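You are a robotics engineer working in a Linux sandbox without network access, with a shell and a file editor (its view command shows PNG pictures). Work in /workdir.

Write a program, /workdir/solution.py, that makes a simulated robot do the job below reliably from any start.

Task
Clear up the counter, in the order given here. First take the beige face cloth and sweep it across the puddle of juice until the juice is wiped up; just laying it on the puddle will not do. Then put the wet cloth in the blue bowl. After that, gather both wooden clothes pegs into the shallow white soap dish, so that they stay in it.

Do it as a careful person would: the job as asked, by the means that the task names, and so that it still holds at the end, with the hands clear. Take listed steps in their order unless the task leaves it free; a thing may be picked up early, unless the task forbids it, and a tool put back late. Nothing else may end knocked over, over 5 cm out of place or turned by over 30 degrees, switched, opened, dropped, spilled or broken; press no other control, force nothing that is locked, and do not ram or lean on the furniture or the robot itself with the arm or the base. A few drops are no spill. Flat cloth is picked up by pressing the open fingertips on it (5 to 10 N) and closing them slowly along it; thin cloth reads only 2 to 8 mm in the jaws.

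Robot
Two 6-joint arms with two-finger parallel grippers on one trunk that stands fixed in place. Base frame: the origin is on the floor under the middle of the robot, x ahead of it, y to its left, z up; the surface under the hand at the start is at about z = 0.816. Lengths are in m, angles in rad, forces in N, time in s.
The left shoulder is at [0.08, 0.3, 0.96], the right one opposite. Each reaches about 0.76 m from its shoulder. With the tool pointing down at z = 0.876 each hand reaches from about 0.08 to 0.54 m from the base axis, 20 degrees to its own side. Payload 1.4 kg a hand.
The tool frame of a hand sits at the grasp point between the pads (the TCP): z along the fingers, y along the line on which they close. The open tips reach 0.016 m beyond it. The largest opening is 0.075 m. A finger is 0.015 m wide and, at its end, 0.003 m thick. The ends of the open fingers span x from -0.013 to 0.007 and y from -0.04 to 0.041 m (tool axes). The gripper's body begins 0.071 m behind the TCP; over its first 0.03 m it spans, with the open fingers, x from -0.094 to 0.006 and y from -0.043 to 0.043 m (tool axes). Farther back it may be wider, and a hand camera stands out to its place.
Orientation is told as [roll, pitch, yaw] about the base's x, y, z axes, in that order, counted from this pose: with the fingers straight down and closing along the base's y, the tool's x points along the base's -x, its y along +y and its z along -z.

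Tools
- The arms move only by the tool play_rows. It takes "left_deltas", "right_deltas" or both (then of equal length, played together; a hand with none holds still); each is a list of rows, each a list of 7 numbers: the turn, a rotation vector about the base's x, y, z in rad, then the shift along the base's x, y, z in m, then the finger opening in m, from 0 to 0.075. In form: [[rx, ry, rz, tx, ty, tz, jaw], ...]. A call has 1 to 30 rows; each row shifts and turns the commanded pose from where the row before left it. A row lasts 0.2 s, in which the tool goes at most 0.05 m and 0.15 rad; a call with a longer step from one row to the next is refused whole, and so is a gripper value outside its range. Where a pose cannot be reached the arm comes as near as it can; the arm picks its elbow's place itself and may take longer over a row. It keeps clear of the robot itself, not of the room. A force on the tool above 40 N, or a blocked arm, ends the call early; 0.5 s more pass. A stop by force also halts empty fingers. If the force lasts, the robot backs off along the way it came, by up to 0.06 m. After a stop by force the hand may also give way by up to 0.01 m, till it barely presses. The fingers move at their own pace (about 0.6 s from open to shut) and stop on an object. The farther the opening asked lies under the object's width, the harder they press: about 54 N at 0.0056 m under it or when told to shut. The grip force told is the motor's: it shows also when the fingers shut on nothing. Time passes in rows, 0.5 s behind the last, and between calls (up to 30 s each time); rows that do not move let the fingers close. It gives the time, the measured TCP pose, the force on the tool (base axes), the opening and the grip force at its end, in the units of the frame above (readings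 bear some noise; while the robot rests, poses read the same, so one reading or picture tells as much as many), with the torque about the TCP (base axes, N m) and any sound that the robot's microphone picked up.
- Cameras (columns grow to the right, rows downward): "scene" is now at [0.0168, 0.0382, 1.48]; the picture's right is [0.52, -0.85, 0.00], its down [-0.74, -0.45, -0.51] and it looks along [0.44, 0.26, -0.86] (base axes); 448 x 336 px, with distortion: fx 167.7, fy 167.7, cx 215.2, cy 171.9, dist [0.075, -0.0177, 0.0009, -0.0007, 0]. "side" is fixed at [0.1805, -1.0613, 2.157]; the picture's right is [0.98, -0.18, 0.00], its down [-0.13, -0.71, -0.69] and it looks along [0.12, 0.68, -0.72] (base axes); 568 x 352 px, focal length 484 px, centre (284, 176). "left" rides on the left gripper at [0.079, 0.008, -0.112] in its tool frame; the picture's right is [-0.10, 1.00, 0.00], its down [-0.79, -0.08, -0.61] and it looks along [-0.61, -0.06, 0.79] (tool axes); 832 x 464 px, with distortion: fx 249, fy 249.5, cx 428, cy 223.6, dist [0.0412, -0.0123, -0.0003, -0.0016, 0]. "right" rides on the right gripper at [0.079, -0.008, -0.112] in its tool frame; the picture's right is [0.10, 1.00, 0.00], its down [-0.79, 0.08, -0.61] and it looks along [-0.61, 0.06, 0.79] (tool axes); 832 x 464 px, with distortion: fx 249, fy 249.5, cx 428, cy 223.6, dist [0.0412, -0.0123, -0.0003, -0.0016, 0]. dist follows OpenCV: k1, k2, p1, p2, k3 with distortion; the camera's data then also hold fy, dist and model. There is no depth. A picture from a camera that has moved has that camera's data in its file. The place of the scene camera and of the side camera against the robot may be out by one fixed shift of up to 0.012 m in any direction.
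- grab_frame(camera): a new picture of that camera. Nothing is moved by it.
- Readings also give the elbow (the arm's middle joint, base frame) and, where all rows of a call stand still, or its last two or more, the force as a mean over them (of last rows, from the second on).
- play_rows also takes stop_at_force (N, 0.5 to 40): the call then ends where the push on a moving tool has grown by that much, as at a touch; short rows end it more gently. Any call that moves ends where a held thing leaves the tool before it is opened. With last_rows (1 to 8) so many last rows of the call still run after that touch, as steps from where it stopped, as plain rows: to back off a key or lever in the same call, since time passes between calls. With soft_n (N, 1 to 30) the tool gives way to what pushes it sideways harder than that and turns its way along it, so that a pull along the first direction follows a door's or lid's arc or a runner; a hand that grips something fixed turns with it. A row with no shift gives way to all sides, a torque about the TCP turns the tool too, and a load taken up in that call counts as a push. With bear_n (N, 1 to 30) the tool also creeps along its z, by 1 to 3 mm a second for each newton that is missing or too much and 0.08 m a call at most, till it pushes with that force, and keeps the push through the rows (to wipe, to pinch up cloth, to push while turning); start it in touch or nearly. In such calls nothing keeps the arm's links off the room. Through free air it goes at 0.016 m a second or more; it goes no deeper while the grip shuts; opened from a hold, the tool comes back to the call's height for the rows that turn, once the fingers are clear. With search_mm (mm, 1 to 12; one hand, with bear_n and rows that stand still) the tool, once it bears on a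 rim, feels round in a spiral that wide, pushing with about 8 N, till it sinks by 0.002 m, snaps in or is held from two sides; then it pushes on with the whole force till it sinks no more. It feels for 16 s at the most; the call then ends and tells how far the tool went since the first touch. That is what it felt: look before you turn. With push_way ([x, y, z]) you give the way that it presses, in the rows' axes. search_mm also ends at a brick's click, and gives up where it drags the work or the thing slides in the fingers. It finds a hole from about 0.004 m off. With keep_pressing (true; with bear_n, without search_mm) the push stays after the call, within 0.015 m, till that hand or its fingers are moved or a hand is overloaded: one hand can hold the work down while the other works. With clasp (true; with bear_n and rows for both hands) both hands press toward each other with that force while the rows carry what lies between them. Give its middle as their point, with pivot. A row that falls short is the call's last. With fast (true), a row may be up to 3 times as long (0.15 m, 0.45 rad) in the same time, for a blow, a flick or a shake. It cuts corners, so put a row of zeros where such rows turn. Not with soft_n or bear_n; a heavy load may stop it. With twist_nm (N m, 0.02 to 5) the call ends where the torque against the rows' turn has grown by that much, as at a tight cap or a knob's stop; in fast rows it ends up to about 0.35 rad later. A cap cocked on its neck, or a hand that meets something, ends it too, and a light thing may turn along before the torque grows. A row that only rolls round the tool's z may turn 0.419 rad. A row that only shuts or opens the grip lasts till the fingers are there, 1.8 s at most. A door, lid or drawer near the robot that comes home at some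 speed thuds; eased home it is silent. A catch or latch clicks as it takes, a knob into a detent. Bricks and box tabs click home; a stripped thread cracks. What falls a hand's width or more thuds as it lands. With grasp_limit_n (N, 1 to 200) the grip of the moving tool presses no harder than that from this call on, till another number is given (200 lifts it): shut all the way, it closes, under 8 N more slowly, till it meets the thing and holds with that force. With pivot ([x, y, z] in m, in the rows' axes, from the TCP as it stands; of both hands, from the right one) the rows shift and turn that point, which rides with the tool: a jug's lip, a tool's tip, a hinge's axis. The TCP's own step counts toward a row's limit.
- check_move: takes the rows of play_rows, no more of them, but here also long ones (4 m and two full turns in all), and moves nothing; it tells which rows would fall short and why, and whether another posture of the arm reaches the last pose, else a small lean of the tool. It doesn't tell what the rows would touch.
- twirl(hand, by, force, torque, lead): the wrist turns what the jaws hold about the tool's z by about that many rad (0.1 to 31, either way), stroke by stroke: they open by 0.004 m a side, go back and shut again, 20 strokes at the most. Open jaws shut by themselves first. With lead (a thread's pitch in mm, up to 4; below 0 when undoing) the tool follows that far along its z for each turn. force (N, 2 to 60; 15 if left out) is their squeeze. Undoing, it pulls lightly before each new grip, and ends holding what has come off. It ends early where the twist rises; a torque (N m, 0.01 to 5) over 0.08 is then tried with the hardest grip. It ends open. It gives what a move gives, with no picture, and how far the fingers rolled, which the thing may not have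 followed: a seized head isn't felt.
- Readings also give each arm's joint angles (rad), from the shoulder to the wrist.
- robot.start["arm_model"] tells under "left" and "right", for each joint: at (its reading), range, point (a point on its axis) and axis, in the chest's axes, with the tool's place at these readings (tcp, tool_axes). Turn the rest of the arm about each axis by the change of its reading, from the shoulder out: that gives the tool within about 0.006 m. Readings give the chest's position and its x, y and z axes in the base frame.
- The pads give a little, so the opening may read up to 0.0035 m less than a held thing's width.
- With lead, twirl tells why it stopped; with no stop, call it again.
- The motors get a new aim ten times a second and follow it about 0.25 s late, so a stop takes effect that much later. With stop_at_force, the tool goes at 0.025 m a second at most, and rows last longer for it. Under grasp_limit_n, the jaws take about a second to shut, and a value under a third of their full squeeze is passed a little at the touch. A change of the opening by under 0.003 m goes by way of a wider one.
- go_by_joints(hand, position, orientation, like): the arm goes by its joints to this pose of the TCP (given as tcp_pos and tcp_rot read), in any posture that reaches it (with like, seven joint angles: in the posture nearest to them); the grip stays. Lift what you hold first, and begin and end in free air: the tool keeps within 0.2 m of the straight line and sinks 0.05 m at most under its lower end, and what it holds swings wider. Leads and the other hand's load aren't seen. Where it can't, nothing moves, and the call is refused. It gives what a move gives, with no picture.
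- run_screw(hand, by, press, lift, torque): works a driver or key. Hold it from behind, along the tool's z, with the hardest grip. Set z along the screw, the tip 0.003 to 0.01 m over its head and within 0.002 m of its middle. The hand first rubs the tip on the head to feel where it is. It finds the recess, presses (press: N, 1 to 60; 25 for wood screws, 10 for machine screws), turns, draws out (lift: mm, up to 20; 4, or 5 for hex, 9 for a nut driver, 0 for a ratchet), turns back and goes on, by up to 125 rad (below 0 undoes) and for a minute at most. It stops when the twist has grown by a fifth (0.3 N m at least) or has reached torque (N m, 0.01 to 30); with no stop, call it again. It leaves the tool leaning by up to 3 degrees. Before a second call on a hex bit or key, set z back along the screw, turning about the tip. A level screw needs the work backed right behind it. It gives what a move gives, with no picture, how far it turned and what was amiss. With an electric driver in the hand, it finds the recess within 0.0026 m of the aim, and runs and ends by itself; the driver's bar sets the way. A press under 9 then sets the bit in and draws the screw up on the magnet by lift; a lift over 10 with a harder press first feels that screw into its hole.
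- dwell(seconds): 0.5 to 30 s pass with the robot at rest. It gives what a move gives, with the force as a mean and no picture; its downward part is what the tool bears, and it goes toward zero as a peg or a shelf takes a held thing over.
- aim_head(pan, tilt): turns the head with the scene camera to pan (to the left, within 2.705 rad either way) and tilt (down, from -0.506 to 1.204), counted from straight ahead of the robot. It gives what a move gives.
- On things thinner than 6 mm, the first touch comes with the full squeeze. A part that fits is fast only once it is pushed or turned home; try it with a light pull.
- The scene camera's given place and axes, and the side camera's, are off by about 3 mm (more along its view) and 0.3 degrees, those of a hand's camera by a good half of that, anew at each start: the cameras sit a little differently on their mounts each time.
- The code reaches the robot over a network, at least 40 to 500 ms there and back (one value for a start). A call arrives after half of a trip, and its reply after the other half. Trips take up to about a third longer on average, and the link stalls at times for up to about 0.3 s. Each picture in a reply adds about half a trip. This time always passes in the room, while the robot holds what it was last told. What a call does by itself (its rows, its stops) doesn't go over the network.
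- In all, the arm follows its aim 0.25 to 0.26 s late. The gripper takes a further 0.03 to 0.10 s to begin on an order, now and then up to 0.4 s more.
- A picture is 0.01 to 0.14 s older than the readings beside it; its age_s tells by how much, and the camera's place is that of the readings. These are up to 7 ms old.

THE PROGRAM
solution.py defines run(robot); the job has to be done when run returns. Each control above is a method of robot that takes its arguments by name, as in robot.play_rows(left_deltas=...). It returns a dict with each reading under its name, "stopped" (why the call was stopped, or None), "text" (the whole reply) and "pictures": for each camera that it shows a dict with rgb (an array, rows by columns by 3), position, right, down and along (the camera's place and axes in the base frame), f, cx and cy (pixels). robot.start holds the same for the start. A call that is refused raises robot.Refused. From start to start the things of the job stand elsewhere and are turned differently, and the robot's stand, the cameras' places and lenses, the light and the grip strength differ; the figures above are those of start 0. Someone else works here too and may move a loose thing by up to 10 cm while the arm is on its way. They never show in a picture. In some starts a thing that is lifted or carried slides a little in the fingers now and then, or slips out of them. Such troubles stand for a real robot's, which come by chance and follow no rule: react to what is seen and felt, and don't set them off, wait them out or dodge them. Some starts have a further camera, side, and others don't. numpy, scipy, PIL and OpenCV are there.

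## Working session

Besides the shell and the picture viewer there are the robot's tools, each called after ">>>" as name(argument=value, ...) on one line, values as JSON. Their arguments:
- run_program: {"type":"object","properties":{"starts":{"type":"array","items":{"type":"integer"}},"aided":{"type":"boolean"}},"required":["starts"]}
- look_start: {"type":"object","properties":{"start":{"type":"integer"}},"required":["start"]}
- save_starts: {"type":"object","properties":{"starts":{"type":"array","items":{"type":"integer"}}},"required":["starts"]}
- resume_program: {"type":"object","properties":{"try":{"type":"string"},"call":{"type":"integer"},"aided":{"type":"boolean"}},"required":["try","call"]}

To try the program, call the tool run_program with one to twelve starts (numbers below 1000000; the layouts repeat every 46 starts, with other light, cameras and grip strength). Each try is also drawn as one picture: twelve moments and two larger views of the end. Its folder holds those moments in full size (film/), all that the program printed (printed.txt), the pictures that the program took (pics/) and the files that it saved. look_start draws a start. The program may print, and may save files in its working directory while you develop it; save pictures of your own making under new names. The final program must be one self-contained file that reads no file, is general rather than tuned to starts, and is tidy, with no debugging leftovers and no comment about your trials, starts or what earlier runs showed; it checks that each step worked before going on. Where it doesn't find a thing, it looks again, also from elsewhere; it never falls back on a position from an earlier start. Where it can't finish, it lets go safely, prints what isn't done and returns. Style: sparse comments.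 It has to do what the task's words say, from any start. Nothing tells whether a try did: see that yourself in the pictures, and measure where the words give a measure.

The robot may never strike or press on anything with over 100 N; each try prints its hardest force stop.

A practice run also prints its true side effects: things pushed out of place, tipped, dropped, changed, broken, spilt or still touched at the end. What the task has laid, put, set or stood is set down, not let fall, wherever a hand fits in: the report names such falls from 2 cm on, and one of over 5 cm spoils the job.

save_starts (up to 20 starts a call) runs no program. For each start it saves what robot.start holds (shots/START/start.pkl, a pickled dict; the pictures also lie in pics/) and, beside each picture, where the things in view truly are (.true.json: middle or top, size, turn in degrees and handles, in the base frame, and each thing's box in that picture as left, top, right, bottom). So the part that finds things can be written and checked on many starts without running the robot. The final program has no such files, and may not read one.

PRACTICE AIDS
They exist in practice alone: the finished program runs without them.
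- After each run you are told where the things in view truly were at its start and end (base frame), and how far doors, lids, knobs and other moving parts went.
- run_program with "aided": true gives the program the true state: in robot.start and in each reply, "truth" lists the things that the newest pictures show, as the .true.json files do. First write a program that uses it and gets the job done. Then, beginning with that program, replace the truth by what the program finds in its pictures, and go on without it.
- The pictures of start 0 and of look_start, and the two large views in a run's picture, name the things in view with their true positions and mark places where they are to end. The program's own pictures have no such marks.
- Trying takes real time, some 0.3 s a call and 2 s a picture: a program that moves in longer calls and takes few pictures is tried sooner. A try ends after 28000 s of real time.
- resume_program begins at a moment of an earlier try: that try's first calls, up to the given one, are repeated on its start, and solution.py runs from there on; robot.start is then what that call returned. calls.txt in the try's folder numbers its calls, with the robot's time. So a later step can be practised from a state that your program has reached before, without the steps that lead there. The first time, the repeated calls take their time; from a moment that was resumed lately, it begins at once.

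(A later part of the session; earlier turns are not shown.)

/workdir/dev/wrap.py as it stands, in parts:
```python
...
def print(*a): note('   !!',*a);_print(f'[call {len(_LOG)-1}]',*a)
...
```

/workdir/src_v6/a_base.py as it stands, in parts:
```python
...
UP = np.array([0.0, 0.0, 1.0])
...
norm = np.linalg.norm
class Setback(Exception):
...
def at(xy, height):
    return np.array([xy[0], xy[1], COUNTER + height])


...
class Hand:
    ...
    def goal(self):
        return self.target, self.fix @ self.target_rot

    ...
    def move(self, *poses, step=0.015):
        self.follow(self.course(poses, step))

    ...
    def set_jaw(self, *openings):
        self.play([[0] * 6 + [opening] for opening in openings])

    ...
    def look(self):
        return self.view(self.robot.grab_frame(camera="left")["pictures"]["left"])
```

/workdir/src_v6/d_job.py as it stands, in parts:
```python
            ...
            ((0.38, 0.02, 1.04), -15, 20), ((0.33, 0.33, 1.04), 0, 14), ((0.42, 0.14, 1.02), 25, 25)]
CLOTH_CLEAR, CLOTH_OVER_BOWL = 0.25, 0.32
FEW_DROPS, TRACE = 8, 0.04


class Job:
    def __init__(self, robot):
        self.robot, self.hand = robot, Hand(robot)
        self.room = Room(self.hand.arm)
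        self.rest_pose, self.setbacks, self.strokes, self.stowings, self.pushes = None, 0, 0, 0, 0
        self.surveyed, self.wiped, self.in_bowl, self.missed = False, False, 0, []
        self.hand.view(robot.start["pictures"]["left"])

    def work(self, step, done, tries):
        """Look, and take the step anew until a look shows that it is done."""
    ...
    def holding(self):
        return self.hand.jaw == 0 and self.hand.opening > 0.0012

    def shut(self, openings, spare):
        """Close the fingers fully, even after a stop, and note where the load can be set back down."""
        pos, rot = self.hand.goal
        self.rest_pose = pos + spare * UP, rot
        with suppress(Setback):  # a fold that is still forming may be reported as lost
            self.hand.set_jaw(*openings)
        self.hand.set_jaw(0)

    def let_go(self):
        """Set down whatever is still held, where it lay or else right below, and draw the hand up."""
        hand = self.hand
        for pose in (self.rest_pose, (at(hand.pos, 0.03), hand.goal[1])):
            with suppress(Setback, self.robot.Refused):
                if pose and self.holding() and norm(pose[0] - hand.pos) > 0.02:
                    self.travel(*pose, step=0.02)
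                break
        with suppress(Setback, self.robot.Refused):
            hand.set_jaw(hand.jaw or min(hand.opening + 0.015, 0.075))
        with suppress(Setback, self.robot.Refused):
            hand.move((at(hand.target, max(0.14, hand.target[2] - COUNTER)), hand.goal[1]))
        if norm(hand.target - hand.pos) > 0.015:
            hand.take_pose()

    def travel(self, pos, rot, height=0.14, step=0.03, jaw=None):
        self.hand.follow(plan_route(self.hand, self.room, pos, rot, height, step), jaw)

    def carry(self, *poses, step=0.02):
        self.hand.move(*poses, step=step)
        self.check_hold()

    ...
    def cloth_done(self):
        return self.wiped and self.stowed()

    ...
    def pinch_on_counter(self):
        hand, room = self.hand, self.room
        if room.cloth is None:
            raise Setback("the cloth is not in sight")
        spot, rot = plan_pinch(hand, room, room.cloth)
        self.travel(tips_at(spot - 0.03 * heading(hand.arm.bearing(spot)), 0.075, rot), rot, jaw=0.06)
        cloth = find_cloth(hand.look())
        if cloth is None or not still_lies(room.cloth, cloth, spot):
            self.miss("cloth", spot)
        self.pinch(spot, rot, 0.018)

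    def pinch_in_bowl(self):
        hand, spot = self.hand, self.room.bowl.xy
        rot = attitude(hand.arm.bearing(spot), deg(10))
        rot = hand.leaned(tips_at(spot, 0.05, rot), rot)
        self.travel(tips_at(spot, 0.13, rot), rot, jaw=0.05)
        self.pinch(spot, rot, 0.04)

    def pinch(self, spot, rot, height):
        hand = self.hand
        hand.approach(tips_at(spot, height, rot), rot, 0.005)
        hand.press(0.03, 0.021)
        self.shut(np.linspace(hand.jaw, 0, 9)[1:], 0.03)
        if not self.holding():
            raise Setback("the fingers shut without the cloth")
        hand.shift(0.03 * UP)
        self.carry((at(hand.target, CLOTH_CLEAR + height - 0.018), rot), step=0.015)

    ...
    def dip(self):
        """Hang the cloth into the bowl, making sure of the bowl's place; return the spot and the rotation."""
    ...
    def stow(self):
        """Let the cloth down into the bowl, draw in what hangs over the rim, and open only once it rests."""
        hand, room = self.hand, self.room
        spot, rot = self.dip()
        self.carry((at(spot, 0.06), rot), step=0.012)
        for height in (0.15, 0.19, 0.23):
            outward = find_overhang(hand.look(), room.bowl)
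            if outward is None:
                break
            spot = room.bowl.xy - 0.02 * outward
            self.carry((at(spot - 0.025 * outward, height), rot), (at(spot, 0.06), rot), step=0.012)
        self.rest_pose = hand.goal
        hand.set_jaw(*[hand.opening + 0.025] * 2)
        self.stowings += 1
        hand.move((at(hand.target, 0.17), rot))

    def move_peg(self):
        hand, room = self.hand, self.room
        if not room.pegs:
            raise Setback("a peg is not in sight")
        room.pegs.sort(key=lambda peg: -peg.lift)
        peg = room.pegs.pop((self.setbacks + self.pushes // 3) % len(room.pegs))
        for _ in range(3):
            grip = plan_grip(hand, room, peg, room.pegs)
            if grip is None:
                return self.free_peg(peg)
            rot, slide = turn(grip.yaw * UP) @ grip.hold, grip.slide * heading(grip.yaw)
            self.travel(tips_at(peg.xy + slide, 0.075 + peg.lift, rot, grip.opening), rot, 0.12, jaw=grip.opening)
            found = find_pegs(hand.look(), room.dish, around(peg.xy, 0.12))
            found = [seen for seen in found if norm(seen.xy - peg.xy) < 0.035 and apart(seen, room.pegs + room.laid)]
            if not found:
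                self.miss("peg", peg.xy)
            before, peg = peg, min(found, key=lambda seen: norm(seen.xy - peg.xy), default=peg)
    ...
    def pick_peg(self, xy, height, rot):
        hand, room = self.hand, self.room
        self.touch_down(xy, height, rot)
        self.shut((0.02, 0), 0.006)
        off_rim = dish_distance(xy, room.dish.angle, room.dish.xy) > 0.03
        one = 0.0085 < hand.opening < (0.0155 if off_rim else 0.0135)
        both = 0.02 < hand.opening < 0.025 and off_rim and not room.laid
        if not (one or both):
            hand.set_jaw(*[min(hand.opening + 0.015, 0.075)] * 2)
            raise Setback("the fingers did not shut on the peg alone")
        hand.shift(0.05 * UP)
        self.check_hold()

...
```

View /workdir/dev/a.png

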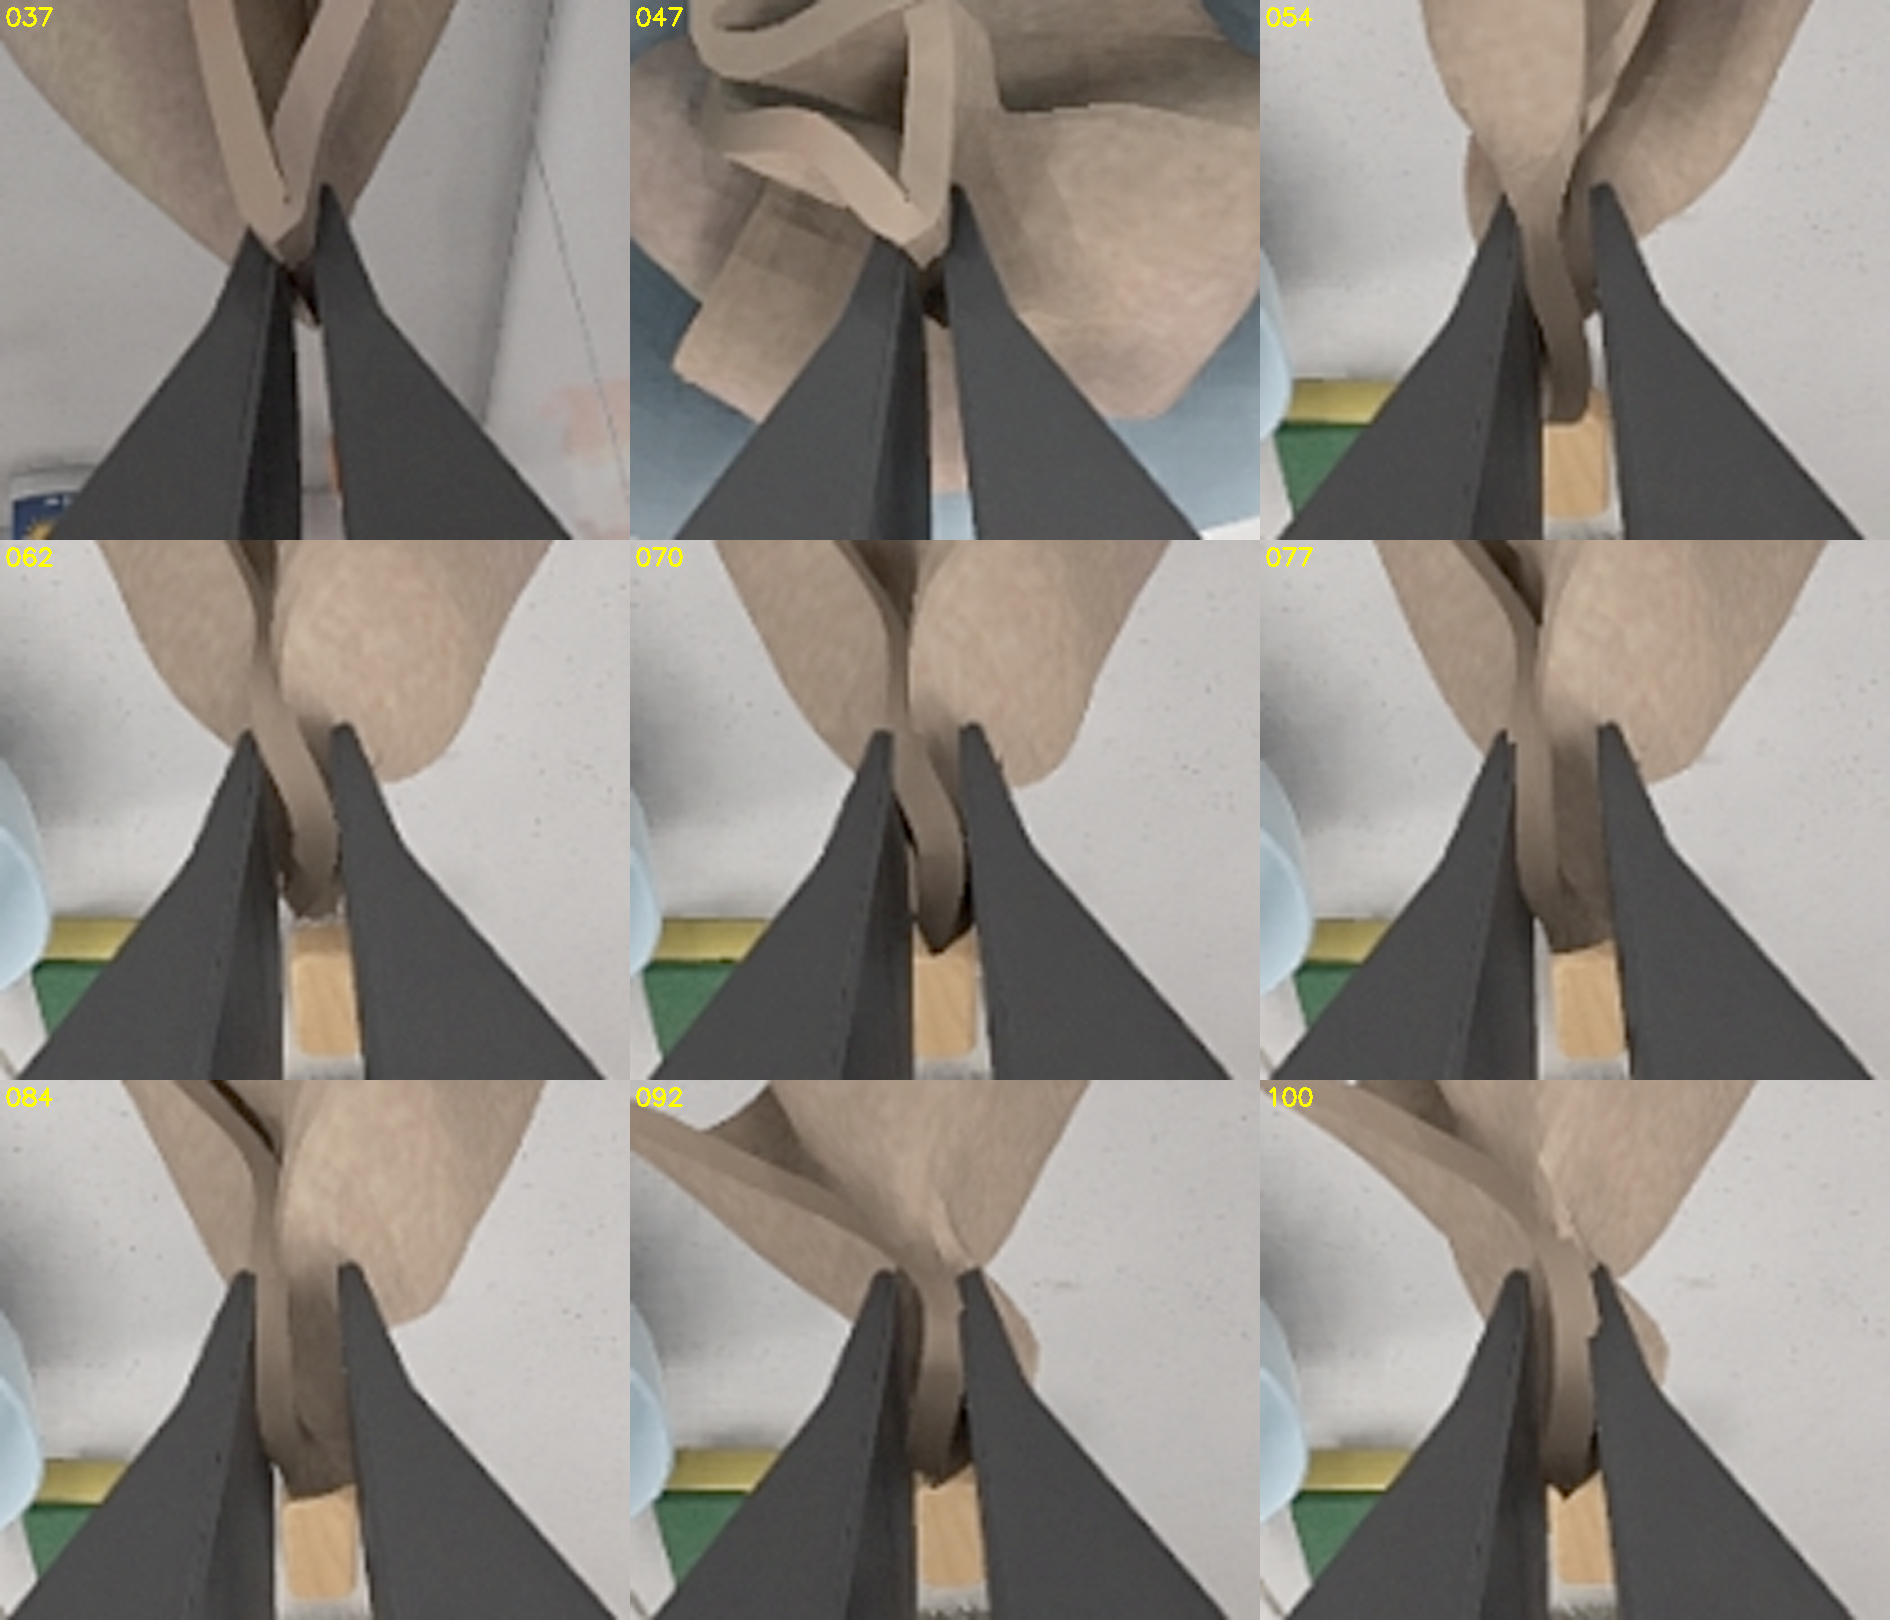

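```bash
cd /workdir; cat src/c_plan.py; cat dev/wrap.py; cat mk.sh
```

```text
def lattice(*spans):
    return np.array(list(product(*(np.linspace(low, high, int((high - low) / 0.016) + 2) for low, high in spans))))


BODY = np.r_[lattice((-0.094, 0.006), (-0.044, 0.044), (-0.101, -0.071)),
             lattice((0.06, 0.097), (-0.012, 0.028), (-0.135, -0.097)),
             lattice((-0.085, 0.0), (-0.045, 0.045), (-0.2, -0.17))]
PAD = np.array([-0.003, 0.0, 0.012])
WRIST, WRIST_SWING = np.array([-0.043, 0.0, -0.167]), deg(106)
LOAD = PAD + lattice((-0.04, 0.04), (0, 0), (0, 0))

# hold is the tool's rotation at no yaw, slide the pads' distance from the peg's middle
Grip = namedtuple("Grip", "yaw hold slide opening")
# the fingertips come down at entry, to that height, and go on by way of start to end
Push = namedtuple("Push", "entry start end height rot")


def finger_points(opening):
    corners = np.stack(hand_parts(opening)[:2]).reshape(2, 3, 4, 3)
    steps = np.linspace(0, 1, 5)[:, None, None, None, None]
    return (corners[:, :-1] * (1 - steps) + corners[:, 1:] * steps).reshape(-1, 3)


def tips_at(xy, height, rot, opening=0.0):
    """Where the TCP is when the pads are over xy and the lowest fingertip is at that height."""
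    return at(xy - (rot @ PAD)[:2], height - (finger_points(opening) @ rot[2]).min())


class Room:
    """What is known of the counter: pegs are the loose ones, laid those in the dish, front the nearest x in use."""

    def __init__(self, arm):
        self.arm, self.front = arm, np.inf
        self.wall = self.dish = self.dish_home = self.bowl = self.cloth = self.puddle = None
        self.pegs, self.laid, self.juice, self.clutter = [], [], [], np.zeros((0, 2))

    def shift_dish(self, dish):
        swing = (dish.angle - self.dish.angle + np.pi / 2) % np.pi - np.pi / 2
        self.laid = [Peg(dish.xy + turn(swing * UP)[:2, :2] @ (peg.xy - self.dish.xy), peg.angle + swing, IN_DISH)
                     for peg in self.laid]
        self.dish = dish

    def sort_pegs(self, view, dish):
        """The pegs that the view shows loose, and those that it shows within the dish's rim."""
        pegs = [peg for peg in find_pegs(view, dish)
                if not self.bowl or norm(view.raised(peg.xy, BOWL_HEIGHT) - self.bowl.xy) > BOWL_RADIUS or peg.lift]
        return [peg for peg in pegs if peg.lift != IN_DISH], [peg for peg in pegs if peg.lift == IN_DISH]

    def wrist_side(self, pos, rot):
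        """The greatest y of the wrist's motor, which stands out in line with the forearm."""
        wrist = pos + rot @ WRIST
        return wrist[1] + 0.075 * np.sin(self.arm.bearing(wrist)) + 0.029

    def clearance(self, pos, rot, opening, dish=True, pegs=()):
        body = pos + BODY @ rot.T
        tips = finger_points(opening) if opening else np.r_[finger_points(0), LOAD]
        points = np.r_[body, pos + tips @ rot.T]
        flat, height = points[:, :2], points[:, 2] - COUNTER
        gaps = [(self.wall or np.inf) - np.r_[flat[:, 1], self.wrist_side(pos, rot)], body[:, 2] - COUNTER]
        gaps += [np.maximum(peg_distance(flat, peg) + 0.004, height - PEG_HEIGHT - peg.lift) for peg in pegs]
        if self.bowl:
            gaps.append(np.maximum(norm(flat - self.bowl.xy, axis=1) - BOWL_RADIUS, height - BOWL_HEIGHT - 0.01))
        if self.dish and dish:
            gaps.append(np.maximum(dish_distance(flat, self.dish.angle, self.dish.xy), height - DISH_HEIGHT))
        return min(gap.min() for gap in gaps)


def plan_route(hand, room, pos, rot, height, step):
    """Up, across and down, by the lowest and straightest way that keeps clear of the wall and the bowl."""
    here, here_rot = hand.goal
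    first, last = hand.posture(here, here_rot), hand.posture(pos, rot)
    best = (-np.inf, None)
    for lift, inset in product((0, 0.04, 0.08), (0, 0.16)):
        start, end = (np.r_[point[:2], max(point[2], COUNTER + height + lift)] for point in (here, pos))
        limit = [np.inf, (room.wall or np.inf) - inset, np.inf]
        way = [(start, first), (np.minimum(start, limit), first),
               (np.minimum(end, limit), last), (end, last), (pos, last)]
        try:
            course = hand.course([(point, hand.rotation(point, posture)) for point, posture in way], step)
        except Setback:
            continue
        poses = [hand.goal, *course]
        gaps = np.array([room.clearance(*pose, hand.jaw, dish=False) for pose in poses])
        ends = np.array([min(norm(point[:2] - here[:2]), norm(point[:2] - pos[:2])) for point, _ in poses])
        spare = (gaps - np.minimum(min(gaps[0], gaps[-1], 0.012) - 0.002 + 0.4 * ends, 0.035)).min()
        if spare > best[0]:
            best = spare, course
        if spare >= 0:
            break
    if best[0] < -0.025:
        raise Setback("there is no clear way for the hand")
    return best[1]


def plan_pinch(hand, room, cloth):
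    """A place for the fingertips a little inside the middle of the cloth's near edge, and the tool's rotation."""
    plan, mask = cloth
    points = plan.xy[mask]
    flat = len(points) * plan.cell ** 2 > 0.028
    wish = (points.min(0) + points.max(0)) / 2 - [0.085 * flat, 0]
    depth = depth_inside(mask | ~plan.seen & grow(mask, plan.cells(0.06)))[::4, ::4] * plan.cell
    usable = mask[::4, ::4] & (depth > 0.012)
    spots = plan.xy[::4, ::4][usable]
    costs = norm(spots - wish, axis=1) + 3 * np.maximum(0.03 - depth[usable], 0)
    leans = (30, 34, 38, 42, 46, 20, 10) if flat else (10, 20, 30, 38, 44)
    for spot in spots[np.argsort(costs)][:150]:
        for twist, lean in product((0, -20, 20), leans):
            rot = attitude(hand.arm.bearing(spot) + deg(twist), deg(lean))
            pos = tips_at(spot, 0.003, rot)
            if room.clearance(pos, rot, 0.06) > 0.008 and hand.reaches(pos + 0.015 * UP, rot):
                return spot, rot
    raise Setback("the cloth is out of reach")


def dish_gap(dish, peg):
    return dish_distance(spine(peg), dish.angle, dish.xy).min()


def nudge(peg, dish, end, yaw):
    """How far a stroke that ends there would push the peg toward the counter's front edge or against the dish."""
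    offsets = spine(peg) - end
    ahead, beside = offsets @ heading(yaw), np.abs(offsets @ heading(yaw + np.pi / 2))
    push = np.max(np.clip(ahead + 0.025, 0, 0.05) * np.clip(2 - beside / 0.03, 0, 1))
    closing = min(dish_gap(dish, peg), 0.025) - dish_gap(dish, peg._replace(xy=peg.xy - push * heading(yaw)))
    return push * np.cos(yaw) + 2 * max(closing, 0)


def plan_stroke(hand, room, juice):
    """Start, end and tool rotation of a stroke over the main patch that keeps the trailing cloth off other things."""
    juice = juice[max(cKDTree(juice).query_ball_point(juice[::3], 0.06), key=len)]
    trail = lattice((0, 1), (-0.065, 0.065))[::3]
    clutter = cKDTree(np.r_[room.clutter, [[9, 9]]])
    options = []
    for yaw, slant in product(deg(np.arange(-90, 91, 10)), (0, -0.012, 0.012)):
        back, side = heading(yaw), heading(yaw + np.pi / 2)
        line = side * (np.mean(np.percentile(juice @ side, [3, 97])) + slant)
        start = line + back * ((juice @ back).max() + 0.02)
        end = line + back * ((juice @ back).min() - 0.03)
        front = end - 0.025 * back
        swept = front + trail[:, :1] * (start + 0.12 * back - front) + trail[:, 1:] * side
        cost = 4 * np.mean(dish_distance(swept, room.dish.angle, room.dish.xy) < 0)
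        cost += 4 * np.mean(norm(swept - room.bowl.xy, axis=1) < BOWL_RADIUS)
        cost += 4 * np.mean(swept[:, 1] > room.wall) + 2 * np.mean(clutter.query(swept)[0] < 0.008)
        for peg in room.pegs:
            cost += 3 * np.mean(peg_distance(swept, peg) < 0.006) + 10 * nudge(peg, room.dish, end, yaw)
            cost += 6 * max(0, 0.015 - peg_distance(np.linspace(start, end, 20), peg).min())
        options.append((cost + 0.08 * abs(yaw) + 3 * abs(slant), yaw, start, end))
    for _, yaw, start, end in sorted(options, key=lambda option: option[0]):
        for lean, bank in product((28, 36, 18), (0, -12, 12)):
            rot = attitude(yaw, deg(lean), deg(bank))
            places = [tips_at(xy, 0.004, rot) for xy in np.linspace(start, end, 5)]
            if all(room.clearance(pos, rot, 0.005) > 0.008 and hand.reaches(pos, rot) for pos in places):
                return start, end, rot
    raise Setback("no stroke over the juice is in reach")


def plan_drop(hand, room, hold, slide):
    """Cost, place of the pads and tool rotation for laying a held peg in the dish."""
    dish, lying = room.dish, [peg for peg in room.laid + room.pegs if peg.lift]
    offsets = kernel_grid(0.024, 0.004).reshape(-1, 2)
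    outline = np.r_[BODY, finger_points(0.024)] - PAD
    options = []
    bearing = hand.arm.bearing(dish.xy)
    for yaw in bearing + deg(np.arange(-102, 103, 6)):
        spines = spine(Peg(dish.xy + offsets[:, None], yaw))
        spots = dish.xy + offsets + slide * heading(yaw)
        inset = -dish_distance(spines, dish.angle, dish.xy).max(1)
        if lying:
            gap = np.min([peg_distance(spines, peg).min(1) for peg in lying], axis=0) - PEG_WIDTH / 2
        else:
            gap = np.abs(offsets @ heading(yaw + np.pi / 2)) + 0.004
        cost = 3000 * np.maximum(0.022 - inset, 0) + 2500 * np.maximum(0.016 - gap, 0) + 200 * norm(offsets, axis=1)
        for lean, bank in product((0, -7, 7, 14), (0, -8, 8, -16, 16, -24, 24)):
            rot = turn(yaw * UP) @ turn([deg(bank), 0, 0]) @ turn([0, -deg(lean), 0]) @ hold
            bulk = max((outline @ rot[1]).max(), room.wrist_side(at(dish.xy, 0) - rot @ PAD, rot) - dish.xy[1])
            free = (spots[:, 1] + bulk < room.wall - 0.012) & (inset > 0.005)
            if free.any():
                best = np.argmin(np.where(free, cost, np.inf))
                effort = 1.5 * abs(lean) + 0.6 * abs(bank) + 2 * abs(yaw - bearing)
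                options.append((cost[best] + effort, spots[best], rot))
    for cost, spot, rot in sorted(options, key=lambda option: option[0]):
        pos = tips_at(spot, 0.01, rot)
        if room.clearance(pos, rot, 0.024, dish=False) > 0.008 and hand.reaches(pos + 0.03 * UP, rot):
            return cost, spot, rot
    return None


def swing_of(hand, xy, yaw):
    return (yaw - hand.arm.bearing(xy) + np.pi) % (2 * np.pi) - np.pi


def plan_grip(hand, room, peg, others):
    """A grip on the peg with which it can then be laid in the dish, or None."""
    stances = [(twist, 0) for twist in (0, -12, 12, -24, 24)] + [(0, slide) for slide in (-0.012, 0.012, -0.024, 0.024)]
    options = []
    for flip, (twist, slide), lean, bank, opening in product((0, 180), stances, (0, 10, 20, 30, -10),
                                                             (0, -8, 8, -16, 16, -24, 24), (0.04, 0.026)):
        yaw = peg.angle + deg(flip + twist)
        swing = abs(swing_of(hand, peg.xy, yaw))
        cost = 1.2 * (abs(twist) + abs(bank)) + 0.3 * abs(lean) + 3 * swing
        cost += 1500 * abs(slide) + 1000 * (0.04 - opening)
        if swing < WRIST_SWING:
            options.append((cost, yaw, lean, bank, slide, opening))
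    drops, best = {}, (np.inf, None)
    for cost, yaw, lean, bank, slide, opening in sorted(options):
        if cost >= best[0]:
            break
        hold, key = attitude(0, deg(lean), deg(bank)), (lean, bank, slide)
        rot, xy = turn(yaw * UP) @ hold, peg.xy + slide * heading(yaw)
        gaps = (room.clearance(tips_at(xy, peg.lift, rot, width), rot, width, not peg.lift, others + room.laid)
                for width in (opening, 0.02))
        if all(gap > 0.006 for gap in gaps) and hand.reaches(tips_at(xy, 0.03, rot), rot):
            if key not in drops:
                drops[key] = plan_drop(hand, room, hold, slide)
            if drops[key] and cost + drops[key][0] < best[0]:
                best = cost + drops[key][0], Grip(yaw, hold, slide, opening)
    return best[1]


def dish_may_move(room, dish, others):
    grid = dish.xy + kernel_grid(0.08, 0.004).reshape(-1, 2)
    area = grid[dish_distance(grid, dish.angle, dish.xy) < 0]
    return (norm(dish.xy - room.dish_home) < 0.032 and dish.xy[0] > min(room.front + 0.03, room.dish.xy[0] - 0.001)
            and (area[:, 1].max() < room.wall - 0.006 or dish.xy[1] < room.dish.xy[1] + 0.001)
            and norm(area - room.bowl.xy, axis=1).min() > BOWL_RADIUS
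            and all(dish_gap(dish, peg) > min(0.02, dish_gap(room.dish, peg) - 0.001) for peg in others))


def plan_draw(hand, room, peg, others):
    """A push from inside that draws the dish a little way off a peg lying against it, or None."""
    dish, options = room.dish, []
    for length, angle in product((0.015, 0.025), deg(np.arange(0, 360, 15))):
        way = heading(angle)
        goal = dish._replace(xy=dish.xy + length * way)
        gain = min(dish_gap(goal, peg), 0.025) - dish_gap(dish, peg)
        if gain < -0.001 or not dish_may_move(room, goal, others):
            continue
        ray = dish.xy + np.outer(np.arange(0, 0.06, 0.002), way)
        start = ray[dish_distance(ray, dish.angle, dish.xy) < -0.021][-1]
        end = start + (length + 0.01) * way
        for twist, lean, bank in product((0, -45, 45, -90), (0, 12), (0, 12, 24)):
            rot = attitude(hand.arm.bearing(start) + deg(twist), deg(lean), deg(bank))
            first, last = tips_at(start, IN_DISH, rot), tips_at(end, IN_DISH, rot)
            gap = min(room.clearance(first, rot, 0.004, False, room.laid), room.clearance(last, rot, 0.004, False))
            if gap > 0.005 and hand.reaches(last + 0.03 * UP, rot):
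                spare = dish_distance(spine(peg), goal.angle, goal.xy).max()
                options.append((0.3 * length - gain - 0.3 * spare, goal, Push(start, start, end, IN_DISH, rot)))
                break
    for _, goal, push in sorted(options, key=lambda option: option[0])[:6]:
        after = copy(room)
        after.shift_dish(goal)
        if plan_grip(hand, after, peg._replace(lift=0), others):
            return push
    return None


def plan_shove(hand, room, peg, others, tries):
    """A push along the peg's length to where it can be gripped, aimed more squarely at it with each try."""
    yaws = [yaw for yaw in peg.angle + deg([-90, 90]) if abs(swing_of(hand, peg.xy, yaw)) < WRIST_SWING]
    for length, way in product((0.03, 0.05, 0.07, 0.09), (0, np.pi)):
        along, options = heading(peg.angle + way), []
        goal = Peg(peg.xy + length * along, peg.angle)
        too_near = goal.xy[0] < min(room.front + 0.015, peg.xy[0] - 0.01)
        if too_near or dish_gap(room.dish, goal) < -0.014 or not plan_grip(hand, room, goal, others):
            continue
        for yaw, lean, bank, offset, detour in product(yaws, (0, 15, 30, -10), (0, -15, 15),
                                                       (0, -0.005, 0.005), (0, -0.02, 0.02)):
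            rot, side = attitude(yaw, deg(lean), deg(bank)), heading(yaw)
            start, end = peg.xy - 0.045 * along + offset * side, goal.xy - 0.02 * along + offset * side
            entry = start - 0.012 * along + detour * side
            places = [tips_at(xy, 0, rot) for xy in (entry, *np.linspace(start, end, 4))]
            gaps = [room.clearance(pos, rot, 0.001, pegs=others) for pos in places]
            if gaps[0] > 0.008 and min(gaps) > -0.012 and hand.reaches(places[-1] + 0.03 * UP, rot):
                cost = (0.3 + tries) * abs(offset) + 0.1 * abs(detour) - min(*gaps, 0.003)
                options.append((cost, Push(entry, start - 0.2 * detour * side, end - 0.2 * detour * side, 0, rot)))
        if options:
            return min(options, key=lambda option: option[0])[1]
    raise Setback("a peg can't be got at where it lies")


import pickle as _pk, traceback as _tb
_LOG=[];_TXT=[]
def note(*a): _TXT.append(' '.join(str(np.round(x,4)) if isinstance(x,(np.ndarray,float,np.floating)) else str(x) for x in a))
class _Rec:
    def __init__(s,r): s._r=r;s.start=r.start;s.Refused=r.Refused;_LOG.append(('start',{},r.start))
    def __getattr__(s,n):
        f=getattr(s._r,n)
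        def g(**k):
            r=f(**k)
            lite=dict(r);lite['pictures']={c:{a:b for a,b in p.items() if a!='rgb'}|{'png':cv2.imencode('.jpg',p['rgb'],[1,97,cv2.IMWRITE_JPEG_SAMPLING_FACTOR,cv2.IMWRITE_JPEG_SAMPLING_FACTOR_444])[1].tobytes()} for c,p in r.get('pictures',{}).items()}
            _LOG.append((n,k,lite))
            st=[x.name for x in _tb.extract_stack()[:-1] if x.filename.endswith('solution.py') or x.filename=='<string>']
            if 'left_tcp_pos' in r:
                extra=[l[:110] for l in r['text'].split('\n') if not l.startswith(('time_s','left_','right_','chest','head','left joints','right joints'))]
                note(len(_LOG)-1,r['time_s'],'/'.join(st[-4:]),r['left_tcp_pos'],np.degrees(r['left_tcp_rot']).round(),'F',r['left_wrist_force'],'jaw',r['left_opening'],r['left_finger_force'],extra or '')
            else: note(len(_LOG)-1,n,k if n=='grab_frame' else '','/'.join(st[-4:]))
            return r
        return g
def _spy(name,show):
    f=globals()[name]
    def g(*a,**k):
        r=f(*a,**k);note('   #',name,show(r));return r
    globals()[name]=g
_r3=lambda p:None if p is None else [round(float(x),3) for x in np.hstack(p)]
_spy('find_dish',_r3);_spy('find_bowl',_r3);_spy('find_pegs',lambda r:[_r3(p) for p in r]);_spy('find_juice',lambda r:(len(r[0]),round(float(r[1]),2)))
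_spy('plan_draw',lambda r:r and _r3(r[:4]));_spy('plan_shove',lambda r:r and _r3(r[:4]));_spy('sideways_hang',_r3);_spy('find_overhang',_r3);_spy('still_lies',bool)
_sv=Job.survey
def _c(s):
    _sv(s);r=s.room;note('   = survey in_bowl',s.in_bowl,'wiped',s.wiped,'dish',_r3(r.dish),'bowl',_r3(r.bowl),'loose',[_r3(p) for p in r.pegs],'laid',[_r3(p) for p in r.laid])
Job.survey=_c
_print=print
def print(*a): note('   !!',*a);_print(f'[call {len(_LOG)-1}]',*a)
_run=run
def run(robot):
    try: _run(_Rec(robot))
    finally:
        _pk.dump(_LOG,open('log.pkl','wb'));open('notes.txt','w').write('\n'.join(_TXT)+'\n')
cd /workdir
cat src/a_base.py src/b_find.py src/c_plan.py src/d_job.py > solution.py
[ "$1" = final ] || cat dev/wrap.py >> solution.py
python3 -m py_compile solution.py && wc -l solution.py
```

```bash
cd /workdir; python3 - <<'E'
p='src/d_job.py'
s=open(p).read()
def rep(a,b):
    global s
    assert s.count(a)==1,(s.count(a),a)
    s=s.replace(a,b)
rep('''CLOTH_CLEAR, CLOTH_OVER_BOWL = 0.25, 0.32
FEW_DROPS, TRACE = 8, 0.04
''','''CLOTH_CLEAR, CLOTH_OVER_BOWL, CLOTH_FREE = 0.25, 0.32, 0.06
FEW_DROPS, TRACE = 8, 0.04

# where the load can be set down, the opening that frees it, and the height at which to carry it there
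Rest = namedtuple("Rest", "pos rot jaw height")
''')
rep('''        self.rest_pose, self.setbacks, self.strokes, self.stowings, self.pushes = None, 0, 0, 0, 0
''','''        self.rest = Rest(*self.hand.goal, 0.04, 0.14)
        self.setbacks, self.strokes, self.stowings, self.pushes = 0, 0, 0, 0
''')
rep('''    def shut(self, openings, spare):''','''    def shut(self, openings, spare, height):''')
rep('''        self.rest_pose = pos + spare * UP, rot
''','''        self.rest = Rest(pos + spare * UP, rot, self.hand.jaw, height)
''')
rep('''        hand = self.hand
        for pose in (self.rest_pose, (at(hand.pos, 0.03), hand.goal[1])):
            with suppress(Setback, self.robot.Refused):
                if pose and self.holding() and norm(pose[0] - hand.pos) > 0.02:
                    self.travel(*pose, step=0.02)
                break
        with suppress(Setback, self.robot.Refused):
            hand.set_jaw(hand.jaw or min(hand.opening + 0.015, 0.075))
''','''        hand, rest = self.hand, self.rest
        for pos, rot, height in ((rest.pos, rest.rot, rest.height), (at(hand.pos, 0.03), hand.goal[1], 0.14)):
            with suppress(Setback, self.robot.Refused):
                if self.holding() and norm(pos - hand.pos) > 0.02:
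                    self.travel(pos, rot, height, step=0.02)
                break
        with suppress(Setback, self.robot.Refused):
            hand.set_jaw(hand.jaw or np.clip(hand.opening + 0.011, rest.jaw * self.holding(), 0.075))
''')
rep('''0.075, rot), rot, jaw=0.06)''','''0.075, rot), rot, jaw=CLOTH_FREE)''')
rep('''        self.shut(np.linspace(hand.jaw, 0, 9)[1:], 0.03)''','''        self.shut(np.linspace(hand.jaw, 0, 9)[1:], 0.03, CLOTH_CLEAR)''')
rep('''        self.rest_pose = hand.goal
        hand.set_jaw(*[hand.opening + 0.025] * 2)
        self.stowings += 1
        hand.move((at(hand.target, 0.17), rot))
''','''        self.stowings += 1
        self.release_cloth()

    def release_cloth(self):
        """Open wide, rise, and feel whether the cloth has come along; if so, lower it again and shake it off."""
        hand = self.hand
        pos, rot = hand.goal
        self.rest = Rest(pos, rot, CLOTH_FREE, CLOTH_OVER_BOWL - 0.02)
        for shakes in (0, 3, 6):
            hand.set_jaw(CLOTH_FREE, CLOTH_FREE)
            if shakes:
                hand.move(*[(at(pos, 0.11), rot), (at(pos, 0.075), rot)] * shakes, step=0.04)
            hand.move((at(pos, 0.17), rot))
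            hand.set_jaw(0)
            if not self.holding():
                return
            hand.move((pos, rot))
        raise Setback("the cloth clings to the fingers")
''')
rep('''        self.shut((0.02, 0), 0.006)''','''        self.shut((0.02, 0), 0.006, 0.14)''')
rep('''        self.rest_pose = hand.goal
        hand.set_jaw(*[hand.opening + 0.011] * 2)
''','''        self.rest = Rest(*hand.goal, hand.opening + 0.011, 0.14)
        hand.set_jaw(self.rest.jaw, self.rest.jaw)
''')
open(p,'w').write(s)
E
grep -n rest src/d_job.py; sh mk.sh; cat dev/chaos.py | head -40
```

```text
16:        self.rest = Rest(*self.hand.goal, 0.04, 0.14)
42:        self.rest = Rest(pos + spare * UP, rot, self.hand.jaw, height)
49:        hand, rest = self.hand, self.rest
50:        for pos, rot, height in ((rest.pos, rest.rot, rest.height), (at(hand.pos, 0.03), hand.goal[1], 0.14)):
56:            hand.set_jaw(hand.jaw or np.clip(hand.opening + 0.011, rest.jaw * self.holding(), 0.075))
244:        """Let the cloth down into the bowl, draw in what hangs over the rim, and open only once it rests."""
261:        self.rest = Rest(pos, rot, CLOTH_FREE, CLOTH_OVER_BOWL - 0.02)
347:        self.rest = Rest(*hand.goal, hand.opening + 0.011, 0.14)
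348:        hand.set_jaw(self.rest.jaw, self.rest.jaw)
1306 solution.py

class _Chaos:
    def __init__(s,r):
        s._r=r;s.start=r.start;s.Refused=r.Refused;s.n=0
        s.rng=np.random.default_rng(int(abs(sum(r.start['left_joint angles'])+sum(r.start['left_wrist_force']))*1e4))
        s.at={int(s.rng.integers(5,16)),int(s.rng.integers(20,45)),int(s.rng.integers(50,75))}
    def __getattr__(s,n): return getattr(s._r,n)
    def play_rows(s,left_deltas):
        s.n+=1
        if s.n not in s.at: return s._r.play_rows(left_deltas=left_deltas)
        r=dict(s._r.play_rows(left_deltas=left_deltas[:int(s.rng.integers(1,len(left_deltas)+1))]))
        r['stopped']='staged in '+'/'.join([x.name for x in _tb.extract_stack()[:-3] if x.filename.endswith('solution.py') or x.filename=='<string>'][3:6])
        return r
_run2=run
def run(robot): _run2(_Chaos(robot))
```

```bash
cd /workdir; python3 - <<'E'
p='src/d_job.py'
s=open(p).read()
a='''hand.set_jaw(hand.jaw or np.clip(hand.opening + 0.011, rest.jaw * self.holding(), 0.075))'''
assert s.count(a)==1
s=s.replace(a,'''hand.set_jaw(hand.jaw or (rest.jaw if self.holding() else 0.012))''')
open(p,'w').write(s)
E
cat > dev/cling.py <<'E'

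_rel=Job.release_cloth
def _staged(s):
    hand=s.hand;pos,rot=hand.goal
    first=hand.opening
    for extra in (0.004,0.008,0.012,0.016):
        hand.set_jaw(*[first+extra]*2)
        hand.move((at(pos,0.17),rot))
        hand.look()
        hand.set_jaw(0)
        print('staged narrow release',extra,'holding',s.holding(),hand.opening)
        if s.holding():
            hand.move((pos,rot))
            break
        if extra==0.016: return
        try:
            s.pinch_in_bowl()
            pos,rot=s.dip();pos=at(pos,0.06)
            s.carry((pos,rot),step=0.012)
        except Setback as e:
            print('staging ended',e);return
        first=hand.opening
    _rel(s)
    hand.look()
    print('released; holding',s.holding())
Job.release_cloth=_staged
def _run(robot):
    job=Job(robot);job.work(job.use_cloth,job.cloth_done,3);print('done',job.cloth_done(),job.in_bowl)
E
sh mk.sh; cat dev/cling.py >> solution.py
```

```text
1306 solution.py
```

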